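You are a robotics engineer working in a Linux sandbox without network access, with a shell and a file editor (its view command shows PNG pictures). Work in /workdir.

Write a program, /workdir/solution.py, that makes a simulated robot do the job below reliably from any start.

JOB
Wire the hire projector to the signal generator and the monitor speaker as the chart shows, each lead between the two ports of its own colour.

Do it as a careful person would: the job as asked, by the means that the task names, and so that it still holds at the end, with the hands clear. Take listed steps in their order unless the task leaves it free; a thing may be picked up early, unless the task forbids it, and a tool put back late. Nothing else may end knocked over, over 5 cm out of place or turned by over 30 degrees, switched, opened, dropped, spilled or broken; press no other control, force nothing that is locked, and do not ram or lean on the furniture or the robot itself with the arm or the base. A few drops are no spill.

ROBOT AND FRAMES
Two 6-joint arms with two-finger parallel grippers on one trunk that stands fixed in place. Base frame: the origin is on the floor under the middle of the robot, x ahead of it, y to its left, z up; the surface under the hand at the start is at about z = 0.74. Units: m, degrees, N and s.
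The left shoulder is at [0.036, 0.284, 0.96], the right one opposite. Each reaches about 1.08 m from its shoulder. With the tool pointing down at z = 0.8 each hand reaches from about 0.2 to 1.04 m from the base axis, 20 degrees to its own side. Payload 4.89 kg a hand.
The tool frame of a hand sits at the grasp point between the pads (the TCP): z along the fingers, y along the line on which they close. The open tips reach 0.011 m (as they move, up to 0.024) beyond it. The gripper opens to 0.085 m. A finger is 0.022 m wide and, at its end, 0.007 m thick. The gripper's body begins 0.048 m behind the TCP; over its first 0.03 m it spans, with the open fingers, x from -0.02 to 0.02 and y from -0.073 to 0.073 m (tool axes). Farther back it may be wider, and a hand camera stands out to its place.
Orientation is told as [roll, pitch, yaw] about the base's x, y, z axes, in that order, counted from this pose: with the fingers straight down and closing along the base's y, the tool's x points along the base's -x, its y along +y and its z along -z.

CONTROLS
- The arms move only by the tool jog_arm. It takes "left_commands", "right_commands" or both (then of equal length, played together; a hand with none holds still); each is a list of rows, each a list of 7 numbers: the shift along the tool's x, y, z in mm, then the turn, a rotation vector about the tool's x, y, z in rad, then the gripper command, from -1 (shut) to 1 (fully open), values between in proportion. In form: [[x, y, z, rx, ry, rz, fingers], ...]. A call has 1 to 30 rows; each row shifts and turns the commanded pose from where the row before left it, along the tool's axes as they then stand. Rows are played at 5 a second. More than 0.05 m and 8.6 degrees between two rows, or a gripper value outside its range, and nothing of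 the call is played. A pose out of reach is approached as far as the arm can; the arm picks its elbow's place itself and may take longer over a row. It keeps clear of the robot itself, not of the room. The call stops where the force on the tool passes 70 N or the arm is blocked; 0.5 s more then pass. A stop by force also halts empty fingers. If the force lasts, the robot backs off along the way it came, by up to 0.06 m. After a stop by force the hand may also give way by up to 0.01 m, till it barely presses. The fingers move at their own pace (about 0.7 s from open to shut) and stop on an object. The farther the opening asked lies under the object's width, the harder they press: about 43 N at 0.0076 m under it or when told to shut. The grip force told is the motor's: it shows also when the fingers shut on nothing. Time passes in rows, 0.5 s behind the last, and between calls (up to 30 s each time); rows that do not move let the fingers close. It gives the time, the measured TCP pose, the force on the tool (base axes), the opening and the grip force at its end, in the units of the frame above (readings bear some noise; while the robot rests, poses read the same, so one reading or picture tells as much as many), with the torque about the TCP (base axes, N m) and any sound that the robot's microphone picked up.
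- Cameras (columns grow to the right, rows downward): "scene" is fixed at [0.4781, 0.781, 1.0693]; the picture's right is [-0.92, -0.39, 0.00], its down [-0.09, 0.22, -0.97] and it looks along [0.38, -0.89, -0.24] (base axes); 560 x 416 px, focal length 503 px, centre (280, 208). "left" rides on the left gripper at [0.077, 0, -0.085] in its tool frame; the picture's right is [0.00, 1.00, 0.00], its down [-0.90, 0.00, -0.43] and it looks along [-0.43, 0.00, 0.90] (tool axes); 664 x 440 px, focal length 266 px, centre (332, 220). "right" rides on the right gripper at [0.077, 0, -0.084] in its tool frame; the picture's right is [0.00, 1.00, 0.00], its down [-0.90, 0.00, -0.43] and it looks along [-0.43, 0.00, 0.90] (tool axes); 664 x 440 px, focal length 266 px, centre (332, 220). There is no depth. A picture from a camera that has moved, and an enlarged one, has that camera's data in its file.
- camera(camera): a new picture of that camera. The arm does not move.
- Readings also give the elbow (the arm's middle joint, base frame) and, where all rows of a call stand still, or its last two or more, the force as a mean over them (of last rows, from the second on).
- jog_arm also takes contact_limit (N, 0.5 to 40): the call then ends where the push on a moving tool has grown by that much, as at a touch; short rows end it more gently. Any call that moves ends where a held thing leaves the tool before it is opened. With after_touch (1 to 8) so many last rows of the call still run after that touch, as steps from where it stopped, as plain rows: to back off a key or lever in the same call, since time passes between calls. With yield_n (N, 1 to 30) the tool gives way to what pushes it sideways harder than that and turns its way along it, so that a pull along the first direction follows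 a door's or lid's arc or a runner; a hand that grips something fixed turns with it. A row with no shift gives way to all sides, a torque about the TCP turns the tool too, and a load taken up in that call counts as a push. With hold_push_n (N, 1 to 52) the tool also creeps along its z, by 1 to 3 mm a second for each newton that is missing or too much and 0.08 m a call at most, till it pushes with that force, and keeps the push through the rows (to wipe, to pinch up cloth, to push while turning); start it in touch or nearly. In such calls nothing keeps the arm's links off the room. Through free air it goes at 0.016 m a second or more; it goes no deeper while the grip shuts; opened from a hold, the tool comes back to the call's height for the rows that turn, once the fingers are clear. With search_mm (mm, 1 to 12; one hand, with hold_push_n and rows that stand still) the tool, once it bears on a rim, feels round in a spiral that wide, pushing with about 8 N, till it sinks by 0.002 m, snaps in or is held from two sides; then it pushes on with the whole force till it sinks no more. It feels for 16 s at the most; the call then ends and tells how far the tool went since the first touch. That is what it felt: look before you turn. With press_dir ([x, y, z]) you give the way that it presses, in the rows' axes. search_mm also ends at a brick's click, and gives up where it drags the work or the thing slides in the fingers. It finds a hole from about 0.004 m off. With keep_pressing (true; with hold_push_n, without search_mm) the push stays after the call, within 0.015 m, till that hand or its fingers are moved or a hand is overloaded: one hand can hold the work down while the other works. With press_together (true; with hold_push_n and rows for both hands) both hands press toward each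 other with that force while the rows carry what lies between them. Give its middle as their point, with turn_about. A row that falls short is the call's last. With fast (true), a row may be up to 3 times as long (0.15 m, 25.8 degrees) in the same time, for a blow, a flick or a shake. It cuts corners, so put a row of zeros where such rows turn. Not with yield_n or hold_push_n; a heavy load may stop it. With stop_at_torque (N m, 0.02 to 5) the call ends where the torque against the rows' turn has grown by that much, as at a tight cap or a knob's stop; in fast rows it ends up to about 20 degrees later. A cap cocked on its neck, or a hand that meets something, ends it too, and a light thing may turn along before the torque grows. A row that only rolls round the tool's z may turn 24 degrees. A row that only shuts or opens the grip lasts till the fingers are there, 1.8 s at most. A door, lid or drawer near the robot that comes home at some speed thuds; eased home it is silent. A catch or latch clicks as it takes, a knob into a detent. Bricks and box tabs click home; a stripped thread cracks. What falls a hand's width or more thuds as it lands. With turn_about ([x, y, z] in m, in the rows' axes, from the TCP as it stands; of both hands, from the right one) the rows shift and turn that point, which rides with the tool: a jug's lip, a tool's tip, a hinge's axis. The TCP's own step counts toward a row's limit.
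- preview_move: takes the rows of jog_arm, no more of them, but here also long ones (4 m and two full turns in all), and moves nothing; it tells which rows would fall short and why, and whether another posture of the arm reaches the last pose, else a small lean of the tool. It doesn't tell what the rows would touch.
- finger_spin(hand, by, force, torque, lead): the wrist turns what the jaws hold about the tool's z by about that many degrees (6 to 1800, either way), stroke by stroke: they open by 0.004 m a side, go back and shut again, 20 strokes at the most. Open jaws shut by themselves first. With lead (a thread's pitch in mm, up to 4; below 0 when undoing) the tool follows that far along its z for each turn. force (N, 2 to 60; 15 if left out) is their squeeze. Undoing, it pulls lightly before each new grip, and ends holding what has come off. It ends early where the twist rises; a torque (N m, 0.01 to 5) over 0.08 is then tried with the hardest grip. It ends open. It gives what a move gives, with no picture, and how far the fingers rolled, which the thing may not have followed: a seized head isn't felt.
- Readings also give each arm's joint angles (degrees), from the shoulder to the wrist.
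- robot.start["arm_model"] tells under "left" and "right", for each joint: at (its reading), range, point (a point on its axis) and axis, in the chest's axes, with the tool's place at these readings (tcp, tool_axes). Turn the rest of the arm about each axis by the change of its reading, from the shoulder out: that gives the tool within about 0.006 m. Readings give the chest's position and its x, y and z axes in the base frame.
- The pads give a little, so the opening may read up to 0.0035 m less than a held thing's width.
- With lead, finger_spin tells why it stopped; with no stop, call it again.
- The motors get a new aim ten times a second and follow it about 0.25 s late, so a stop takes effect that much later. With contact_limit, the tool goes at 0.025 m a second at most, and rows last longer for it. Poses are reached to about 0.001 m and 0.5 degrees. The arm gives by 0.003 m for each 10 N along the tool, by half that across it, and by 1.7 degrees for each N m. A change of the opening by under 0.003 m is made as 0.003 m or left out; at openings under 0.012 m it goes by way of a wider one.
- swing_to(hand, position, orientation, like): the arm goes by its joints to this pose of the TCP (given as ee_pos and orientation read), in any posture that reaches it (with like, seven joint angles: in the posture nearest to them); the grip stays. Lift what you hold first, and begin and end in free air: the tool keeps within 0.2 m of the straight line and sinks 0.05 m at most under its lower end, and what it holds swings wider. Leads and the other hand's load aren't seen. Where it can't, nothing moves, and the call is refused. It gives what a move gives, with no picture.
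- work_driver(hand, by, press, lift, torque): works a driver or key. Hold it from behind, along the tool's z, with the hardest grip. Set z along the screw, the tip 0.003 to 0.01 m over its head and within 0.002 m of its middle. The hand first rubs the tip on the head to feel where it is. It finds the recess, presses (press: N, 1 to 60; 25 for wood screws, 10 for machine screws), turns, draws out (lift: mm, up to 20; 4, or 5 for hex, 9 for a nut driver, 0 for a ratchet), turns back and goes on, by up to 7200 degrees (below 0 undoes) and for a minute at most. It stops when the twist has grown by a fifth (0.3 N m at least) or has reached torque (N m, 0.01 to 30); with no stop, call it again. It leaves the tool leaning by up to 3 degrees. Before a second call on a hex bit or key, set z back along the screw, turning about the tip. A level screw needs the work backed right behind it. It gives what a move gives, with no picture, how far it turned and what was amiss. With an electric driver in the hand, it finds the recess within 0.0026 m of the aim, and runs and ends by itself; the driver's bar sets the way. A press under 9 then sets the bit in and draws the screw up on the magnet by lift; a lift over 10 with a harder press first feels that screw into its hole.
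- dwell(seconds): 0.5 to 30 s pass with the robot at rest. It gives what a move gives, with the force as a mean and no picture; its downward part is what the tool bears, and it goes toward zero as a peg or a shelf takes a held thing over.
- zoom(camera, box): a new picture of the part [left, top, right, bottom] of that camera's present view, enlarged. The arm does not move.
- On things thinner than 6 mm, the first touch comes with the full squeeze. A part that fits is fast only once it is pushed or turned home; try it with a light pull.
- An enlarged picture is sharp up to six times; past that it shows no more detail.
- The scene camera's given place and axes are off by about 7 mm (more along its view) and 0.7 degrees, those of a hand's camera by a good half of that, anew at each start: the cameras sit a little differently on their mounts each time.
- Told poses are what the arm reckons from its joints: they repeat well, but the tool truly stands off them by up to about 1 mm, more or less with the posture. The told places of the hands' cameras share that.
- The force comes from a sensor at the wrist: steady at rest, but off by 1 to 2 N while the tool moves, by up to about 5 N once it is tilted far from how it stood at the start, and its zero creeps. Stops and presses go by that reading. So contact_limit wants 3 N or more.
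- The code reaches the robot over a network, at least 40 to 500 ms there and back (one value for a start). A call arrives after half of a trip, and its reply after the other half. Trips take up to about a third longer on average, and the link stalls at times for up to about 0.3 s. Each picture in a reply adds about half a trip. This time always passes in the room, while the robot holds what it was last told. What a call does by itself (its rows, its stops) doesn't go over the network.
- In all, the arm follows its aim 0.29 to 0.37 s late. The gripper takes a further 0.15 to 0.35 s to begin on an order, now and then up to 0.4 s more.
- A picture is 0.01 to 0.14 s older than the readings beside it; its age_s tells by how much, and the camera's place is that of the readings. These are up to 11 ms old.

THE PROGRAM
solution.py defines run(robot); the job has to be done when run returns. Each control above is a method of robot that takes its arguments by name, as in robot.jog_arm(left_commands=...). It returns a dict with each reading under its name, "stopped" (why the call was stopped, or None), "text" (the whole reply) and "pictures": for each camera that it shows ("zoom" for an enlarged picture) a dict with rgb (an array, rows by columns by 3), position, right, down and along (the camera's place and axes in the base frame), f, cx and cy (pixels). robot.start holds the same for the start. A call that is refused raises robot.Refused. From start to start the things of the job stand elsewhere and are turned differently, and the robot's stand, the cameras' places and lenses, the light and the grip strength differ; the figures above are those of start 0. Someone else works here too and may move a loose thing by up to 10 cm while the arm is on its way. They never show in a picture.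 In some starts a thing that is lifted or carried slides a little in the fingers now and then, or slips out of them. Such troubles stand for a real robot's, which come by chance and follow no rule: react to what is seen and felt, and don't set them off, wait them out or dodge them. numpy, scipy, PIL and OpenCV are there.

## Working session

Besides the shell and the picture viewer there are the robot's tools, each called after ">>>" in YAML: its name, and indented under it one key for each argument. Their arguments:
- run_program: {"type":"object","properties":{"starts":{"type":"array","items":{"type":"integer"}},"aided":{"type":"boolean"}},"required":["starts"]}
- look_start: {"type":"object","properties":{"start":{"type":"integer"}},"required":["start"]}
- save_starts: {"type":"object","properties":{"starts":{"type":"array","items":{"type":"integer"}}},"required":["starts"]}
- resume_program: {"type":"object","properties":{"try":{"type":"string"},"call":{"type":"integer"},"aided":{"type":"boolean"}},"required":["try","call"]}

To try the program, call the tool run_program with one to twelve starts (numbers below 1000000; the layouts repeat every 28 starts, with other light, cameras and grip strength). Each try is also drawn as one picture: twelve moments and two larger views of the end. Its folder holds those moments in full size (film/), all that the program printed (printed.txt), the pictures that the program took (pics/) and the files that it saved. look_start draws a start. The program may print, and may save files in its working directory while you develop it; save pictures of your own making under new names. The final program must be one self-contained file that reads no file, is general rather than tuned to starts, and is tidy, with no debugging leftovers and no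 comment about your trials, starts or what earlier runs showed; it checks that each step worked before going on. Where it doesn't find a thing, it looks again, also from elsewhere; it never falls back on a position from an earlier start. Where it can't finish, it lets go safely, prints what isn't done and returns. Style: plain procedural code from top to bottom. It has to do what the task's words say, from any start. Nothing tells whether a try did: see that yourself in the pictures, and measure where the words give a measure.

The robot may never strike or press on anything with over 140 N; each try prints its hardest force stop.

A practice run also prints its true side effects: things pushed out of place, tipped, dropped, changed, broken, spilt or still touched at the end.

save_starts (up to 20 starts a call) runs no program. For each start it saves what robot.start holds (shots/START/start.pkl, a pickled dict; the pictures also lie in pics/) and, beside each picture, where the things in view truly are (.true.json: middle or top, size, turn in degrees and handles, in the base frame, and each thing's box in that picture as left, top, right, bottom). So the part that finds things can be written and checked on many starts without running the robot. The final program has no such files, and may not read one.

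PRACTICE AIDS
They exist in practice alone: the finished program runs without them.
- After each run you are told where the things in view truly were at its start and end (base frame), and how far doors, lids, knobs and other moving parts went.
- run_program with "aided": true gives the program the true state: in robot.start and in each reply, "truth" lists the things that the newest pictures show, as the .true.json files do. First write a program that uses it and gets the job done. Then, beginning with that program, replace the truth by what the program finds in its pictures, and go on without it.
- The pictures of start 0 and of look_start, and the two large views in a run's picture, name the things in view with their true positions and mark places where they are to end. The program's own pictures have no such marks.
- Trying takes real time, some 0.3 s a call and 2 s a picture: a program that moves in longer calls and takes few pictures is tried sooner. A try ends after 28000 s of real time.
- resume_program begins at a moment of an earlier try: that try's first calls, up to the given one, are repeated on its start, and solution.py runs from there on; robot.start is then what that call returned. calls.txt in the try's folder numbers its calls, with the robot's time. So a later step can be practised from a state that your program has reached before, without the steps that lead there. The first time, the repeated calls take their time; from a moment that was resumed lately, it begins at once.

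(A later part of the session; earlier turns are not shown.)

```bash
cd /workdir && cat src/10_head.py src/20_motion.py src/30_camera.py src/40_ports.py
```

```text
"""Wire the projector to the signal generator and the speaker, each lead between the ports of its colour.

The hand cameras find the ports and are calibrated on them. Then each plug is found on the table,
gripped from above, carried to its port, pushed home and checked.
"""
import re
from itertools import product

import cv2
import numpy as np
from scipy.ndimage import map_coordinates
from scipy.optimize import least_squares, minimize
from scipy.spatial.transform import Rotation

# The equipment, in m. Ports are listed by their distance from the panel's first port, to the right.
PANELS = {
    'generator': {'green': 0.0, 'blue': 0.032, 'red': 0.064, 'black': 0.104, 'white': 0.147},
    'projector': {'green': 0.0, 'blue': 0.032, 'red': 0.064, 'black': 0.104, 'yellow': 0.144,
                  'white': 0.180, 'orange': 0.218},
    'speaker': {'orange': 0.0},
}
# Each case: its left and right end along the panel, its depth and its height.
CASES = {'generator': (-0.028, 0.178, 0.16, 0.08), 'projector': (-0.029, 0.247, 0.16, 0.095),
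         'speaker': (-0.07, 0.07, 0.16, 0.2)}
LEADS = {'black': ('generator', 'projector'), 'blue': ('generator', 'projector'),
         'green': ('generator', 'projector'), 'red': ('generator', 'projector'),
         'white': ('generator', 'projector'), 'orange': ('projector', 'speaker')}
HUES = {'green': (85, 175), 'blue': (200, 260), 'red': (-25, 11), 'orange': (11, 35), 'yellow': (35, 75)}
TABLE_COLOUR = np.array([1.107, 1.0, 0.8])  # red, green and blue in a picture without a cast
# How the leads' log(red / green) and log(blue / green) differ from those of the table top.
TINTS = {'green': (-0.92, -0.4), 'blue': (-0.52, 0.77), 'red': (1.04, 0.09), 'orange': (0.62, -0.55)}
PORT_HEIGHT = 0.042
CABLE_LENGTH = 0.37
PLUG_RADIUS = 0.006
PLUG_HALF_LENGTH = 0.015
PLUG_WIDTH = dict.fromkeys(LEADS, 0.012) | {'black': 0.021}
EDGE_WIDTH = 0.012  # of the flat black plug, which a twist in its cable can stand on edge
PIN_LENGTH = dict.fromkeys(LEADS, 0.012) | {'black': 0.009}

# The robot.
TABLE_Z = 0.74
SIDE = {'left': 1, 'right': -1}
NEAR_DEVICES = {'left': ('generator', 'projector'), 'right': ('projector', 'speaker')}
ARM_LENGTH, WRIST_OFFSET, WRIST_LINK, WRIST_TO_TCP = 0.817, 0.134, 0.1, 0.242
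OPEN = 0.085
MOST_ROWS = 30
GIVE = 0.0003  # m for each N on the tool
# The gripper and its camera as boxes in the tool's frame: the range in x, the half width in y, the range in z.
GRIPPER = [(-0.011, 0.011, 0.022, 0.0, 0.022), (-0.016, 0.016, 0.04, -0.02, 0.0), (-0.018, 0.018, 0.058, -0.04, -0.02),
           (-0.02, 0.02, 0.073, -0.08, -0.04), (-0.056, 0.1, 0.03, -0.12, -0.074), (-0.042, 0.042, 0.042, -0.2, -0.08)]

# The handling.
# The tilt of the fingers for each device; at the tall speaker the gripper has to lean farther back.
TILT = {'generator': np.radians(15), 'projector': np.radians(15), 'speaker': np.radians(24)}
GRIP_PUSH, SHOULDER_PUSH = 25, 46
SAFE_Z = TABLE_Z + 0.245  # at this height the fingers pass over all the cases
PIN_DROP = 0.02
CABLE_WIDTH = 0.004
EASY_SPAN = 0.27
STIFF_LENGTH = 0.08  # held farther from its plug than this, a cable only drags the plug along
CELL = 0.001
UP = np.array([0.0, 0.0, 1.0])
FINGERS_DOWN = np.diag([-1.0, 1.0, -1.0])

state = {}


class Trouble(Exception):
    """A step did not work; the message says what was seen or felt."""


# ---------------------------------------------------------------- moving

def unit(v):
    return v / np.linalg.norm(v)


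def heading(yaw):
    return np.array([np.cos(yaw), np.sin(yaw), 0.0])


def tool_axes(yaw, tilt, roll=0.0):
    """Tool axes with the fingers tilted from straight down toward the heading yaw (rad)."""
    return Rotation.from_euler('xyz', [roll, -tilt, yaw]).as_matrix() @ FINGERS_DOWN


def tool_angles(axes):
    roll, pitch, yaw = Rotation.from_matrix(axes @ FINGERS_DOWN).as_euler('xyz')
    return np.array([yaw, -pitch, roll])


def pose(hand):
    roll, pitch, yaw = np.radians(state['reply'][hand + '_orientation'])
    return np.array(state['reply'][hand + '_ee_pos']), tool_axes(yaw, -pitch, roll)


def reading(hand, name):
    return np.array(state['reply'][hand + '_' + name])


def play(robot, hand, rows, **options):
    """Play rows of shifts and turns with the hand's present opening; tell why they stopped, if they did."""
    fingers = float(np.clip(2 * state[hand]['opening'] / OPEN - 1, -1, 1))
    rows = [[float(v) for v in row] + [fingers] for row in rows]
    state['reply'] = robot.jog_arm(**{hand + '_commands': rows}, **options)
    for heard in re.findall(r'heard:(.*)', state['reply']['text']):
        state['sounds'].update(re.findall(r'\w+', heard))
    return state['reply']['stopped']


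def travel(robot, hand, path, step=0.045, **options):
    """Go in straight lines through a list of (position, axes); tell why that ended early, if it did."""
    poses = [pose(hand)]
    for goal, goal_axes in path:
        start, end = np.r_[poses[-1][0], tool_angles(poses[-1][1])], np.r_[goal, tool_angles(goal_axes)]
        count = int(max(np.linalg.norm((end - start)[:3]) / step, np.linalg.norm((end - start)[3:]) / 0.14)) + 1
        poses += [(between[:3], tool_axes(*between[3:])) for between in np.linspace(start, end, count + 1)[1:]]
    for first in range(0, len(poses) - 1, MOST_ROWS):
        part = poses[first:first + MOST_ROWS + 1]
        rows = [np.r_[(there - here) @ axes * 1000, Rotation.from_matrix(axes.T @ turned).as_rotvec()]
                for (here, axes), (there, turned) in zip(part, part[1:])]
        stopped = play(robot, hand, rows, **options)
        if stopped:
            return stopped
        if np.linalg.norm(pose(hand)[0] - part[-1][0]) > 0.008 or np.linalg.norm(pose(hand)[1] - part[-1][1]) > 0.1:
            debug('SHORT', pose(hand)[0] - part[-1][0], state['reply']['text'])
            return 'the arm fell short of its aim'
    return None


def move(robot, hand, position, axes=None, **options):
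    return travel(robot, hand, [(position, pose(hand)[1] if axes is None else axes)], **options)


def nudge(robot, hand, *shifts):
    """Shift the hand's aim by small steps from where it lies now, whatever load the arm bears."""
    return play(robot, hand, [np.r_[shift @ pose(hand)[1] * 1000, 0, 0, 0] for shift in shifts])


def set_opening(robot, hand, opening):
    state[hand]['opening'] = opening
    play(robot, hand, [np.zeros(6)])


def shoulder(hand):
    return np.add(state['reply']['chest position'], state['arm_model'][hand]['point'][0])


def spare_reach(hand, position, axes):
    """How much farther the arm could stretch with its tool at this pose."""
    wrist = position - axes[:, 2] * WRIST_TO_TCP - shoulder(hand)
    pan = np.arctan2(wrist[1], wrist[0]) + SIDE[hand] * np.arcsin(min(WRIST_OFFSET / np.hypot(*wrist[:2]), 1))
    joint = wrist - WRIST_LINK * unit(np.cross(axes[:, 2], np.cross(UP, heading(pan))))
    return ARM_LENGTH - np.hypot(joint @ heading(pan), joint[2])


def nearer_hand(spot):
    return 'left' if spot[1] > 0 else 'right'


def overhead(hand, position, axes):
    """The point at a safe height over a position, drawn toward the shoulder as far as the arm's reach asks."""
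    point = np.r_[position[:2], max(position[2], SAFE_Z)]
    while spare_reach(hand, point, axes) < 0.01:
        point[:2] += 0.005 * unit(shoulder(hand)[:2] - point[:2])
    return point


def go(robot, hand, position, axes):
    """Take the empty hand up, over the cases and down to a pose."""
    now, now_axes = pose(hand)
    if np.linalg.norm(position - now) > 0.002:
        path = [(overhead(hand, now, now_axes), now_axes), (overhead(hand, position, axes), axes), (position, axes)]
        stopped = travel(robot, hand, path)
        if stopped:
            raise Trouble('the %s hand was stopped on its way: %s' % (hand, stopped))


def park(robot, hand):
    go(robot, hand, np.array([0.55, SIDE[hand] * 0.5, TABLE_Z + 0.3]), tool_axes(0, 0))


def come_over(robot, hand, position, axes):
    """Park the other hand, then bring this one to a pose."""
    park(robot, 'left' if hand == 'right' else 'right')
    go(robot, hand, position, axes)


# ---------------------------------------------------------------- cameras

def corrected(raw, error):
    """A picture with the camera's mounting error (shift and turn, in its own axes) taken out."""
    axes = np.array([raw['right'], raw['down'], raw['along']])
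    return {'rgb': raw['rgb'], 'f': raw['f'], 'centre': np.array([raw['cx'], raw['cy']]), 'raw': raw,
            'position': raw['position'] + axes.T @ error[:3],
            'axes': Rotation.from_rotvec(error[3:]).as_matrix() @ axes}


def project(view, points):
    local = (points - view['position']) @ view['axes'].T
    return view['centre'] + view['f'] * local[..., :2] / np.maximum(local[..., 2:], 0.01)


def on_plane(view, pixels, point, normal):
    """Where the lines of sight through these pixels meet a plane."""
    rays = ((pixels - view['centre']) / view['f']) @ view['axes'][:2] + view['axes'][2]
    return view['position'] + rays * ((point - view['position']) @ normal / (rays @ normal))[..., None]


def in_picture(view, points, margin=0):
    pixels = project(view, points)
    return np.all((pixels > margin) & (pixels < np.array(view['rgb'].shape[1::-1]) - margin), axis=-1)


def sample(view, image, points):
    """The values of an image of this view at a two-dimensional array of points."""
    pixels = (project(view, points) - 0.5).astype(np.float32)
    return cv2.remap(image, pixels[..., 0], pixels[..., 1], cv2.INTER_LINEAR, borderMode=cv2.BORDER_REPLICATE)


def camera_at(hand, position, axes):
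    """The hand's camera as it would stand with the tool at this pose."""
    lens = state[hand]['lens']
    right, down, along = lens['axes'] @ axes.T
    raw = dict(lens['raw'], position=position + axes @ lens['position'], right=right, down=down, along=along)
    return corrected(raw, state[hand]['error'])


def facing(hand, target, axes, distance):
    """The tool position from which the camera has the target in the middle of its picture."""
    view = camera_at(hand, np.zeros(3), axes)
    return target - view['axes'][2] * distance - view['position']


def look(robot, hand, target=None, times=1):
    """Take a picture with the hand's camera, enlarged around a point if one is given."""
    if target is None:
        raw = robot.camera(camera=hand)['pictures'][hand]
    else:
        view = camera_at(hand, *pose(hand))
        half = view['centre'] / times
        middle = np.clip(project(view, target), half, 2 * view['centre'] - half)
        box = [int(round(v)) for v in np.r_[middle - half, middle + half]]
        raw = robot.zoom(camera=hand, box=box)['pictures']['zoom']
    return corrected(dict(raw, rgb=raw['rgb'] * state[hand]['gain']), state[hand]['error'])


def colour_gain(view):
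    """The factors that take the cast out of a camera's pictures, from a view of the table top."""
    spots = product(np.linspace(0.72, 0.82, 20), view['position'][1] + np.linspace(-0.15, 0.15, 40), [TABLE_Z])
    top = np.median(sample(view, view['rgb'], np.array([list(spots)]))[0], axis=0) + 1
    return np.clip(TABLE_COLOUR * top[1] / top, 0.7, 1.4).astype(np.float32)


def blur(image, sigma):
    return cv2.GaussianBlur(image.astype(np.float32), (0, 0), sigma)


def ramp(value, low, high):
    return np.clip((value - low) / (high - low), 0, 1)


def hue_offset(hue, colour):
    """How many degrees a hue lies outside the colour's range; below zero inside it."""
    low, high = HUES[colour]
    return np.abs((hue - (low + high) / 2 + 180) % 360 - 180) - (high - low) / 2


def colour_shares(view, colour):
    """For each pixel its saturation, and how strongly it shows a colour as a share of the most nearby."""
    hue, saturation, value = cv2.split(cv2.cvtColor(blur(view['rgb'], 0.6) / 255, cv2.COLOR_RGB2HSV))
    strength = (hue_offset(hue, colour) < 0) * saturation * value
    return saturation, strength / np.maximum(cv2.dilate(strength, np.ones((9, 9))), 0.06)


# ---------------------------------------------------------------- finding the ports

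def panel_point(panel, distance, height):
    x, y, yaw = panel
    return np.array([x + distance * np.sin(yaw), y - distance * np.cos(yaw), height])


def port(device, colour):
    """A port's middle and the direction into it."""
    panel = state['panels'][device]
    return panel_point(panel, PANELS[device][colour], state['port_z']), heading(panel[2])


def coloured_discs(view):
    """Upright coloured discs of a port's size at a port's height, as (colour, middle)."""
    found = []
    for colour in HUES:
        saturation, share = colour_shares(view, colour)
        for least_saturation, least_share in product((0.25, 0.4, 0.55), (0.4, 0.6)):
            mask = np.uint8((saturation > least_saturation) & (share > least_share))
            for outline in cv2.findContours(mask, cv2.RETR_EXTERNAL, cv2.CHAIN_APPROX_NONE)[0]:
                pixels = outline[:, 0] + 0.5
                if len(pixels) < 12:
                    continue
                middle = on_plane(view, pixels.mean(0), UP * (TABLE_Z + PORT_HEIGHT), UP)
                if not 0.1 < middle[0] - view['position'][0] < 0.6:
                    continue
                rim = on_plane(view, pixels, middle, heading(0))
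                radii = np.linalg.norm(rim - rim.mean(0), axis=1)
                known = any(c == colour and np.linalg.norm(m - middle) < 0.01 for c, m in found)
                if 0.0068 < radii.mean() < 0.0115 and radii.std() < 0.0014 and not known:
                    found.append((colour, middle))
    return found


def rough_panels(view):
    """Sort the discs into panels: for each device seen, the middles of its ports by colour."""
    discs = coloured_discs(view)
    panels = {}
    for device in ('projector', 'generator', 'speaker'):
        ports, best = PANELS[device], {}
        for colour, middle in discs:
            if colour not in ports:
                continue
            row = {}
            for other, place in discs:
                gap = ports.get(other, 9) - ports[colour]
                if (abs(place[1] - middle[1] + gap) < 0.005 + 0.08 * abs(gap)
                        and abs(place[0] - middle[0]) < 0.006 + 0.2 * abs(gap)):
                    row[other] = place
            if device == 'speaker':
                end = panels.get('projector', {}).get('yellow')
                fits = end is not None and middle[1] < end[1] - 0.14 and abs(middle[0] - end[0]) < 0.11
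            else:
                fits = len(row) >= 3 and ('yellow' in row) == (device == 'projector')
                fits = fits and (device == 'projector' or 'projector' in panels)
            if fits and len(row) > len(best):
                best = row
        if best:
            panels[device] = best
            discs = [(c, m) for c, m in discs if m is not best.get(c)]
    return panels


def find_hole(view, middle, inward, colour, reach):
    """Match a port's opening near where it is expected; give its middle, or None if it doesn't show."""
    if not in_picture(view, middle, 15):
        return None
    cell, across = 0.0002, np.cross(UP, inward)
    half = np.array([50, 25] if colour == 'black' else [24, 24])
    spread = int(reach / cell)
    wide, high = np.meshgrid(*[np.arange(-n, n + 1) * cell for n in half])
    if colour == 'black':
        pattern = np.exp(-(np.maximum(np.abs(wide) - 0.0081, np.abs(high) - 0.0033) / 0.0005) ** 2)
    else:
        pattern = ramp(np.hypot(wide, high), 0.0019, 0.0025)
    wide, high = np.meshgrid(*[np.arange(-n, n + 1) * cell for n in half + spread])
    face = np.log(sample(view, view['rgb'], middle + wide[..., None] * across + high[..., None] * UP).max(2) + 10)
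    match = cv2.matchTemplate(blur(face, 1.5) - blur(face, 8), blur(pattern, 1.5) - blur(pattern, 8),
                              cv2.TM_CCOEFF_NORMED)
    i, j = np.array(np.unravel_index(match[1:-1, 1:-1].argmax(), match[1:-1, 1:-1].shape)) + 1
    if match[i, j] < (0.5 if colour == 'black' else 0.7):
        return None
    shift = [k - spread + np.clip((a - c) / min(2 * (a - 2 * b + c), -1e-9), -1, 1)
             for k, (a, b, c) in ((j, match[i, j - 1:j + 2]), (i, match[i - 1:i + 2, j]))]
    hole = middle + cell * (shift[0] * across + shift[1] * UP)
    if colour in HUES:
        ring = hole + 0.0045 * np.array([[UP, -UP, across, -across]])
        hue = cv2.cvtColor(sample(view, view['rgb'], ring) / 255, cv2.COLOR_RGB2HSV)[0, :, 0]
        if np.median(hue_offset(hue, colour)) > 15:
            return None
    return hole


def sight_ports(hand, view, reach):
    """All ports that show in a picture, as (picture, device, colour, pixel, weight)."""
    sightings = []
    for device in NEAR_DEVICES[hand]:
        for colour in PANELS[device]:
            hole = find_hole(view, *port(device, colour), colour, reach)
            if hole is not None:
                sightings.append((view['raw'], device, colour, project(view, hole), 1.0))
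    return sightings


def adjust(hand, sightings):
    """Fit the camera's mounting error and the panels' places to all sightings; give the median misfit."""
    devices = NEAR_DEVICES[hand]
    start = np.r_[state[hand]['error'], state['port_z'], np.ravel([state['panels'][device] for device in devices])]
    pictures = {id(raw): raw for raw, *_ in sightings}

    def misfits(x):
        views = {key: corrected(raw, x[:6]) for key, raw in pictures.items()}
        panels = dict(zip(devices, x[7:].reshape(-1, 3)))
        parts = [x[:6] / [0.05, 0.05, 0.08, 0.08, 0.08, 0.08], x[9::3] / 0.5, (x[6:] - start[6:])]
        for raw, device, colour, pixel, weight in sightings:
            view, point = views[id(raw)], panel_point(panels[device], PANELS[device][colour], x[6])
            scale = 1000 * (point - view['position']) @ view['axes'][2] / view['f']
            parts.append((project(view, point) - pixel) * scale * weight)
        return np.concatenate(parts)

    fit = least_squares(misfits, start, x_scale=0.01, loss='soft_l1', f_scale=0.2)
    state[hand]['error'], state['port_z'] = fit.x[:6], fit.x[6]
    state['panels'].update(zip(devices, fit.x[7:].reshape(-1, 3)))
    return np.median(np.abs(fit.fun[-2 * len(sightings):])) / 1000


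def locate_panels(robot, hand):
    """Look along the row of devices until this hand's two are seen; give the rough sightings."""
    wanted = NEAR_DEVICES[hand]
    for x, y, z in ((0.7, 0.13, 0.18), (0.68, 0.25, 0.2), (0.68, 0.02, 0.2), (0.62, 0.13, 0.24), (0.74, 0.18, 0.15)):
        move(robot, hand, np.array([x, SIDE[hand] * y, TABLE_Z + z]), tool_axes(0, 0.56))
        view = look(robot, hand)
        panels = rough_panels(view)
        if all(device in panels for device in wanted):
            break
    else:
        raise Trouble('the %s hand does not see the ports of the %s and the %s' % (hand, *wanted))
    sightings = []
    for device in wanted:
        ports = panels[device]
        first = np.mean([middle[:2] + [0, PANELS[device][c]] for c, middle in ports.items()], axis=0)
        state['panels'][device] = np.r_[first, 0.0]
        sightings += [(view['raw'], device, c, project(view, middle), 0.2) for c, middle in ports.items()]
    return sightings


def survey(robot, hand):
    """Measure the ports from several sides, which also calibrates the hand's camera."""
    near = ('projector', 'blue') if hand == 'left' else ('projector', 'black')
    far = ('generator', 'red') if hand == 'left' else ('speaker', 'orange')
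    looks = [(near, 0, 35, 0.2, 0.012), (near, 35, 20, 0.2, 0.012), (near, 0, 0, 0.22, 0.007),
             (near, -35, 20, 0.2, 0.007), (far, -25, 25, 0.22, 0.012), (far, 25, 25, 0.22, 0.007),
             (far, 0, 20, 0.19, 0.007)]
    for farther in (0, 0.02, 0.04):
        state[hand]['error'] = np.zeros(6)
        sightings = locate_panels(robot, hand)
        adjust(hand, sightings)
        for target, yaw, tilt, distance, reach in looks:
            axes = tool_axes(*np.radians([yaw, tilt]))
            middle = port(*target)[0]
            move(robot, hand, facing(hand, middle, axes, distance + farther), axes)
            sightings += sight_ports(hand, look(robot, hand, middle, 2), reach)
            misfit = adjust(hand, sightings)
        debug('survey', hand, len(sightings), misfit * 1000, state[hand]['error'] * 1000, state['port_z'], state['panels'])
        devices = [device for _, device, *_ in sightings]
        if misfit < 0.0005 and len(devices) >= 25 and min(map(devices.count, NEAR_DEVICES[hand])) >= 3:
            return
    raise Trouble('the pictures of the %s hand do not agree on the ports' % hand)


def follow_panel(robot, device):
    """Find a device again by the coloured rings of its ports, in case it has been pushed; give the picture."""
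    rings = {colour: distance for colour, distance in PANELS[device].items() if colour in HUES}
    panel, centre = state['panels'][device], np.mean(list(rings.values()))
    middle = panel_point(panel, centre, state['port_z'])
    hand, axes = nearer_hand(middle), tool_axes(0, np.radians(20))
    come_over(robot, hand, facing(hand, middle, axes, 0.33), axes)
    view = look(robot, hand, middle, 2)
    masks = {}
    for colour in rings:
        saturation, share = colour_shares(view, colour)
        masks[colour] = blur(ramp(saturation, 0.33, 0.5) * ramp(share, 0.3, 0.55), 1.5)
    angles = np.radians(np.r_[np.arange(0, 360, 45), np.arange(0, 181, 45)])
    radii, weights = np.repeat([0.0065, 0.0115], [8, 5]), np.repeat([1 / 8, -1 / 5], [8, 5])

    def match(shifts, turn):
        right = np.cross(heading(panel[2] + turn), UP)
        outline = radii[:, None] * (np.outer(np.cos(angles), right) + np.outer(np.sin(angles), UP))
        return np.mean([sample(view, masks[colour], middle + shifts[:, None] + (distance - centre) * right + outline)
                        @ weights for colour, distance in rings.items()], axis=0) - 0.3 * abs(turn)

    for reach in (0.015, 0.11):
        shift, turn = np.zeros(3), 0.0
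        for steps, turn_step in ((np.arange(-reach, reach, 0.003), 0.06), (0.0007 * np.arange(-8, 9), 0.012)):
            shifts = shift + np.array(list(product(steps, steps, [0])))
            turns = turn + turn_step * np.arange(-6, 7)
            scores = np.array([match(shifts, trial) for trial in turns])
            i, j = np.unravel_index(scores.argmax(), scores.shape)
            shift, turn = shifts[j], turns[i]
        debug('follow', device, float(scores.max()), shift * 1000, float(np.degrees(turn)))
        if scores.max() > 0.78:
            yaw = panel[2] + turn
            state['panels'][device] = np.r_[panel_point([*(middle + shift)[:2], yaw], -centre, 0)[:2], yaw]
            break
    return view


def prepare(robot):
    state.update(reply=robot.start, arm_model=robot.start['arm_model'], panels={}, port_z=TABLE_Z + PORT_HEIGHT,
                 seated=set(), loose={colour: [] for colour in LEADS}, sought=set(), lost=set(), sounds=set(),
                 moves=dict.fromkeys(LEADS, 0), misses=dict.fromkeys(LEADS, 0), laid={})
    for hand in SIDE:
        raw, (position, axes) = robot.start['pictures'][hand], pose(hand)
        lens = {'raw': raw, 'position': axes.T @ (raw['position'] - position),
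                'axes': np.array([raw['right'], raw['down'], raw['along']]) @ axes}
        state[hand] = {'lens': lens, 'error': np.zeros(6), 'gain': colour_gain(corrected(raw, np.zeros(6))),
                       'opening': OPEN, 'aim': 0.0}
```

```bash
cd /workdir && cat src/50_plugs.py src/60_holds.py
```

```text
# ---------------------------------------------------------------- finding the plugs

def solids():
    """The cases and the seated plugs as boxes: origin, axes (inward, right, up), low corner, high corner."""
    boxes = []
    for device, panel in state['panels'].items():
        left, right, depth, height = CASES[device]
        origin, inward = panel_point(panel, 0, TABLE_Z), heading(panel[2])
        axes = np.array([inward, np.cross(inward, UP), UP])
        boxes.append((origin, axes, (-0.003, left - 0.003, 0), (depth, right + 0.003, height + 0.003)))
        for colour in PANELS[device]:
            if (device, colour) in state['seated']:
                half = PLUG_WIDTH[colour] / 2 + 0.002
                boxes.append((port(device, colour)[0], axes, (-0.042, -half, -0.008), (0, half, 0.008)))
    return boxes


def table_map(hand, view):
    """The picture redrawn on the table top, with a layer for each lead that tells where it shows."""
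    level = UP * (TABLE_Z + PLUG_RADIUS)
    size = np.array(view['rgb'].shape[1::-1])
    outline = on_plane(view, size * np.array([[0, 0], [1, 0], [1, 1], [0, 1]]), level, UP)[:, :2]
    origin = np.maximum(outline.min(0), view['position'][:2] - [0.2, 0.4])
    end = np.minimum(outline.max(0), view['position'][:2] + [0.33, 0.4])
    x, y = np.meshgrid(*[np.arange(a, b, CELL) for a, b in zip(origin, end)], indexing='ij')
    points = np.stack([x, y, np.full(x.shape, level[2])], axis=-1)
    hidden = np.zeros(view['rgb'].shape[:2], np.uint8)
    boxes = [base + np.array(list(product(*zip(low, high)))) @ axes for base, axes, low, high in solids()]
    for corners in boxes + finger_corners(hand):
        cv2.fillConvexPoly(hidden, cv2.convexHull(project(view, corners).astype(np.int32)), 1)
    framed = in_picture(view, points, 1)
    seen = framed & (sample(view, hidden, points) == 0)

    light = np.log(sample(view, blur(view['rgb'], 0.4 * CELL * view['f'] / 0.28), points) + 8)
    tone = np.stack([light.mean(2), light[..., 0] - light[..., 1], light[..., 2] - light[..., 1]], axis=-1)
    usual = np.median(tone[seen], axis=0)
    bare = (seen & (np.linalg.norm((tone - usual) / [0.6, 0.08, 0.08], axis=-1) < 1))[..., None]
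    tone -= (blur(tone * bare, 18) + 0.01 * usual) / (blur(bare, 18)[..., None] + 0.01)
    brightness, tint = tone[..., 0], tone[..., 1:]
    strength = np.linalg.norm(tint, axis=-1) + 1e-6
    layers = {}
    for colour, full in TINTS.items():
        share = tint @ full / np.dot(full, full)
        layers[colour] = ramp(share, 0.3, 0.6) * ramp(tint @ unit(np.array(full)) / strength, 0.85, 0.93)
    coolness = tint[..., 1] - 0.5 * tint[..., 0] + 0.03 * np.minimum(brightness, 0)
    grey = (1 - ramp(strength, 0.3, 0.4)) * ramp(coolness, 0.05, 0.12)
    layers['white'] = grey * ramp(brightness, -0.4, -0.2)
    wider_than_white_plugs = cv2.getStructuringElement(cv2.MORPH_ELLIPSE, (17, 17))
    glare = cv2.morphologyEx(np.uint8(layers['white'] * seen > 0.4), cv2.MORPH_OPEN, wider_than_white_plugs)
    layers['black'] = np.where(glare, grey, grey - layers['white'])
    not_table = np.pad(np.uint8((blur(grey, 2) > 0.1) | ~framed), 45, constant_values=1)
    seen &= cv2.morphologyEx(not_table, cv2.MORPH_OPEN, np.ones((45, 45)))[45:-45, 45:-45] == 0
    layers = {colour: (layer * seen).astype(np.float32) for colour, layer in layers.items()}
    return {'view': view, 'origin': origin, 'framed': framed.astype(np.float32), 'seen': seen.astype(np.float32),
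            'layers': layers, 'any': np.minimum(sum(layers.values()), 1)}


def finger_corners(hand):
    """A box around the fingers, which hide what lies behind them."""
    position, axes = pose(hand)
    half = float(reading(hand, 'finger_gap')) / 2
    boxes = []
    for side in (-1, 1):
        tip = [(x, side * (half + y), 0.023 - 0.25 * half) for x in (-0.013, 0.013) for y in (-0.001, 0.009)]
        root = [(x, side * y, -0.05) for x in (-0.02, 0.02) for y in (0, 0.075)]
        boxes.append(position + np.array(tip + root) @ axes.T)
    return boxes


def patch(table, layer, place, along, across, outside=0.0):
    """A layer's values on a grid laid out from a place (x, y, yaw), ahead of it and to its left."""
    a, b = np.meshgrid(along, across, indexing='ij')
    x = place[0] + a * np.cos(place[2]) - b * np.sin(place[2]) - table['origin'][0]
    y = place[1] + a * np.sin(place[2]) + b * np.cos(place[2]) - table['origin'][1]
    return map_coordinates(layer, [x / CELL, y / CELL], order=1, cval=outside)


def seen_from(place, point):
    """How far a point lies ahead of a place and to its left."""
    dx, dy = point[:2] - place[:2]
    return np.array([dx * np.cos(place[2]) + dy * np.sin(place[2]), dy * np.cos(place[2]) - dx * np.sin(place[2])])


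def ahead(place, distance):
    return place + distance * heading(place[2])


def span(low, high):
    return np.arange(low, high + 0.0005, 0.001)


def outline_fit(table, colour, place, half):
    """How well a plug's outline fits at a place, up to 1: body, pin and cable, and none of its colour around."""
    front = PLUG_HALF_LENGTH
    along, across = span(-0.0345, 0.0345), span(-half - 0.0045, half + 0.0045)
    own, anything = [patch(table, layer, place, along, across) for layer in (table['layers'][colour], table['any'])]
    a, b = np.meshgrid(along, np.abs(across), indexing='ij')
    body = (np.abs(a) < front) & (b < half)
    sides = (np.abs(a) < front) & (b > half)
    shoulders = (np.abs(np.abs(a) - front - 0.003) < 0.003) & (b < half) & (b > np.where(a < 0, 0.004, half - 0.003))
    tail, beyond = (b < 0.002) & (a < -front), (b < 0.002) & (a > front + PIN_LENGTH[colour] + 0.001)
    filled = 0.55 * own + 0.45 * anything
    return (filled[body].mean() - 0.7 * own[sides].mean() - 0.5 * own[shoulders].mean()
            + 0.3 * (filled[tail].mean() - own[beyond].mean() - 1))


def plug_fit(table, colour, place):
    widths = [PLUG_WIDTH[colour]] + [EDGE_WIDTH] * (colour == 'black')
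    return max(outline_fit(table, colour, place, width / 2) for width in widths)


def fit_plug(table, colour, trials):
    """Refine the best of some trial places; give the fit and the place (x, y, yaw of the body)."""
    place = max(trials, key=lambda trial: plug_fit(table, colour, trial))
    simplex = place + np.vstack([np.zeros(3), np.diag([0.002, 0.002, 0.12])])
    fit = minimize(lambda trial: -plug_fit(table, colour, trial), place, method='Nelder-Mead',
                   options={'initial_simplex': simplex, 'xatol': 0.001, 'fatol': 0.001})
    return -fit.fun, fit.x


def find_plugs(table, colour):
    """The loose plugs of one colour, the best first, each as its fit and its place."""
    thick = blur(table['layers'][colour], 0.35 * PLUG_WIDTH[colour] / CELL)
    found = []
    for _ in range(10):
        i, j = np.unravel_index(thick.argmax(), thick.shape)
        if thick[i, j] < 0.45:
            break
        cv2.circle(thick, (int(j), int(i)), 14, 0, -1)
        middle = table['origin'] + CELL * np.array([i, j])
        score, place = fit_plug(table, colour, [ahead(np.r_[middle, yaw], shift) for shift in (-0.007, 0, 0.007)
                                                for yaw in np.radians(np.arange(-180, 180, 15))])
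        if all(patch(table, table[layer], place, span(-0.035, front), span(-0.01, 0.01)).mean() > 0.93
               for layer, front in (('framed', 0.027), ('seen', 0.008))):
            found.append((score, place))
    plugs = []
    for score, place in sorted(found, key=lambda pair: -pair[0]):
        apart = [np.abs(seen_from(other, place)) > [0.035, 0.8 * PLUG_WIDTH[colour]] for _, other in plugs]
        if score > 0.45 and all(np.any(gaps) for gaps in apart):
            plugs.append((score, place))
    return plugs


def look_down(robot, hand, spot, times=2, aside=0.0):
    """Map the table around a spot from above it, or from some way to its left."""
    axes = tool_axes(0, 0)
    come_over(robot, hand, overhead(hand, [np.clip(spot[0] + 0.02, 0.6, 0.9), spot[1] + aside, TABLE_Z], axes), axes)
    return table_map(hand, look(robot, hand, np.array([spot[0] - 0.03, spot[1], TABLE_Z]), times))


# ---------------------------------------------------------------- choosing where to grip and where to lay down

def open_ends(colour):
    return [device for device in LEADS[colour] if (device, colour) not in state['seated']]


def depth_under(colour, point):
    """How far a point lies inside the bow in which a lead hangs once both its ends are in."""
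    first, second = [port(device, colour)[0] for device in LEADS[colour]]
    middle = (first + second) / 2
    aside = abs(point[1] - middle[1])
    return min(first[1] - middle[1] + 0.02 - aside, point[0] - middle[0] + 0.17 - 0.8 * max(aside - 0.06, 0))


def is_enclosed(point):
    return any(depth_under(colour, point) > 0 for colour in LEADS if not open_ends(colour))


def grip_back(tilt):
    """How far the TCP stands behind a plug's middle when the tilted pads hold the rear part of its body."""
    return 0.014 + 0.022 * np.sin(tilt) - 0.011 * np.cos(tilt) - 0.004 * np.tan(tilt)


def grip_pose(place, tilt):
    """The tool's pose with its fingertips on the table at a place."""
    height = 0.022 * np.cos(tilt) + 0.011 * abs(np.sin(tilt)) + 0.0014
    return np.array([place[0], place[1], TABLE_Z + height]), tool_axes(place[2], tilt)


def has_room(hand, position, axes):
    """Whether the arm reaches a pose and its gripper stays clear of the cases and the seated plugs."""
    points = [point for x0, x1, half, z0, z1 in GRIPPER
              for point in product(np.linspace(x0, x1, 5), np.linspace(-half, half, 9), np.linspace(z0, z1, 4))]
    points = position + np.array(points) @ axes.T
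    for origin, box_axes, low, high in solids():
        local = (points - origin) @ box_axes.T
        if np.any(np.all((local < high) & (local > [*low[:2], -1]), axis=1)):
            return False
    return spare_reach(hand, position, axes) > 0.008 and spare_reach(hand, np.r_[position[:2], SAFE_Z], axes) > -0.02


def clutter(table, place, along, inner, outer):
    """The area in mm2 that is not bare table in two strips, one on each side of a place."""
    across = np.r_[-span(inner, outer), span(inner, outer)]
    return patch(table, table['any'] + 1 - table['seen'], place, span(*along), across, 1.0).sum()


def is_crossed(table, colour, place, along, half):
    others = sum(table['layers'][other] for other in TINTS if other != colour)
    return patch(table, others, place, span(*along), span(-half, half)).sum() > 12


def lies_free(table, colour, plug):
    """Whether the fingers can come down beside a plug and take nothing else with it."""
    half = PLUG_WIDTH[colour] / 2
    beside = clutter(table, plug, (-0.02, 0.012), half + 0.003, half + 0.013)
    in_front = clutter(table, plug, (0.016, 0.024), half + 0.001, half + 0.005)
    debug('   free?', colour, plug, float(beside), float(in_front))
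    return beside + in_front < 15 and not is_crossed(table, colour, plug, (-0.018, 0.024), half + 0.002)


def lies_on_top(table, colour, plug):
    """Whether nothing lies across a plug, and nothing thicker than a cable where the fingers would come down."""
    half = PLUG_WIDTH[colour] / 2
    thick = cv2.morphologyEx(table['any'] + 1 - table['seen'], cv2.MORPH_OPEN, np.ones((9, 9)))
    strips = np.outer([-1, 1], span(half + 0.005, half + 0.013)).ravel()
    beside = patch(table, thick, plug, span(-0.012, 0.012), strips, 1.0)
    debug('   top?', float(beside.sum()))
    return beside.sum() < 40 and not is_crossed(table, colour, plug, (-0.014, 0.014), half - 0.002)


def trace_cable(table, colour, plug):
    """Places on the cable behind a plug, 5 mm apart from 30 mm on, each heading toward the plug."""
    filled = 0.6 * table['layers'][colour] + 0.4 * table['any'] + 0.35 * (table['framed'] - table['seen'])
    places = [ahead(plug, -0.02)]
    for _ in range(42):
        turns = np.linspace(-0.45, 0.45, 19)
        fits = [patch(table, filled, places[-1] + [0, 0, turn], span(-0.012, -0.002), span(-0.001, 0.001)).mean()
                - 0.1 * abs(turn) for turn in turns]
        if max(fits) < 0.3:
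            break
        places.append(ahead(places[-1] + [0, 0, turns[np.argmax(fits)]], -0.005))
    return [np.r_[middle[:2], np.arctan2(*(front - back)[1::-1])]
            for front, middle, back in zip(places, places[2:], places[4:])]


def shows_cable(table, colour, place, length):
    return patch(table, table['layers'][colour], place, span(-length / 2, length / 2), span(-0.002, 0.002)).max(1)


def cable_height(tables, colour, place):
    """How high a cable lies over the level of two maps, from how far it shifts between them."""
    across = span(-0.007, 0.007)
    offsets, slants = [], []
    for table in tables:
        shows = patch(table, table['layers'][colour], place, span(-0.003, 0.003), across).mean(0)
        offsets.append(shows @ across / (shows.sum() + 1e-6))
        slants.append(seen_from(place, table['view']['position'])[1] / (table['view']['position'][2] - TABLE_Z))
    return (offsets[0] - offsets[1]) / (slants[1] - slants[0])


def find_hold(table, colour, plug, hands, tilt):
    """The best way to take a plug: by its body if that lies free, or else by its cable, as near as can be.

    A body that lies on or beside cables can also be taken with the fingertips raised above them.
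    """
    cable = trace_cable(table, colour, plug)
    options = [(place, CABLE_WIDTH, 0.03 + 0.005 * number, 0) for number, place in enumerate(cable)
               if number > 1 and not is_enclosed(place) and shows_cable(table, colour, place, 0.02).mean() > 0.5
               and clutter(table, place, (-0.013, 0.013), 0.005, 0.015) < 15
               and not is_crossed(table, colour, place, (-0.013, 0.013), 0.005)]
    covered = any(shows_cable(table, colour, place, 0.006).min() < 0.3 for place in cable[:24] if is_enclosed(place))
    if lies_free(table, colour, plug):
        body = (ahead(plug, -grip_back(tilt)), PLUG_WIDTH[colour], grip_back(tilt), 0)
        options.insert(len(options) if covered else 0, body)
    elif lies_on_top(table, colour, plug):
        near = sum(covered or behind < STIFF_LENGTH for _, _, behind, _ in options)
        options.insert(near, (plug, PLUG_WIDTH[colour], 0, CABLE_WIDTH))
    holds = []
    for place, width, behind, raised in options:
        leans = (0,) if raised else (0, tilt) if width == CABLE_WIDTH else (tilt,)
        for backward, lean, hand in product((False, True), leans, hands):
            grip = np.r_[place[:2], (place[2] + np.pi * (1 + backward)) % (2 * np.pi) - np.pi]
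            if abs(grip[2]) < np.radians(75 if backward else 135) and has_room(hand, *grip_pose(grip, lean)):
                holds.append({'hand': hand, 'colour': colour, 'plug': plug, 'place': grip, 'tilt': lean,
                              'width': width, 'behind': behind, 'backward': backward, 'raised': raised})
                break
    return holds[3 * max(state['misses'][colour] - 1, 0) % len(holds)] if holds else None


def laying_place(hold, spot):
    """The place of the hand that lays a plug at a spot; held from the front, the plug is left lying crosswise."""
    if not hold['backward']:
        return ahead(spot, -hold['behind'])
    if hold['behind'] > STIFF_LENGTH:
        return np.r_[ahead(spot, -hold['behind'])[:2], hold['place'][2]]
    return ahead(np.r_[spot[:2], -np.copysign(np.radians(100), spot[2])], hold['behind'])


def free_spot(table, hold, wish, partner):
    """A place for a plug near the wished one: on bare table, in its cable's reach and under no other lead's bow.

    It heads away from the lead's other end, so that the cable doesn't spring when it is let go.
    """
    colour, hand = hold['colour'], hold['hand']
    taken = table['any'] - 0.7 * table['layers'][colour] + 1 - table['seen']
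    bows = [other for number, other in enumerate(LEADS) if number < list(LEADS).index(colour) or not open_ends(other)]
    front = state['panels']['projector'][0]
    along, across = span(-0.035, 0.035)[::2], span(-0.03, 0.03)[::2]
    spots = []
    for x, y in product(np.arange(front - 0.225, front - 0.035, 0.01), wish[1] + np.arange(-0.12, 0.121, 0.01)):
        dragged = np.arctan2(hold['plug'][1] - y, max(hold['plug'][0] - x, 0.02))
        spot = np.array([x, y, dragged if hold['behind'] > STIFF_LENGTH else np.clip(5 * (y - partner[1]), -0.8, 0.8)])
        place = laying_place(hold, spot)
        cost = patch(table, taken, spot, along, across, 1.0).sum() / 8
        cost += patch(table, taken, (x, y, 0), along, span(*sorted([0, wish[1] - y]))[::2], 1.0).sum() / 16
        cost += patch(table, taken, place, along / 3, across / 2, 1.0).sum() / 24
        cost += 100 * np.linalg.norm(spot[:2] - wish[:2]) + 5000 * max(front - 0.275 - place[0], 0)
        cost += 1000 * max([0] + [depth_under(other, ahead(spot, 0.035)) for other in bows])
        cost += 500 * max(np.linalg.norm(ahead(spot, -0.025)[:2] - partner[:2]) - EASY_SPAN + 0.02, 0)
        if len(open_ends(colour)) == 2:
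            cost += 500 * max(0.05 - (y - partner[1]) * np.sign(wish[1] - partner[1]), 0)
        elif np.linalg.norm(place[:2] - partner[:2]) > CABLE_LENGTH - hold['behind'] - 0.06:
            continue
        spots.append((cost, spot))
    for cost, spot in sorted(spots, key=lambda pair: pair[0]):
        if all(has_room(hand, *grip_pose(ahead(laying_place(hold, spot), way), hold['tilt'])) for way in (0, 0.03)):
            debug('   spot', spot, 'wish', wish, float(cost))
            return spot
    raise Trouble('there is no room to lay the %s plug' % colour)
```

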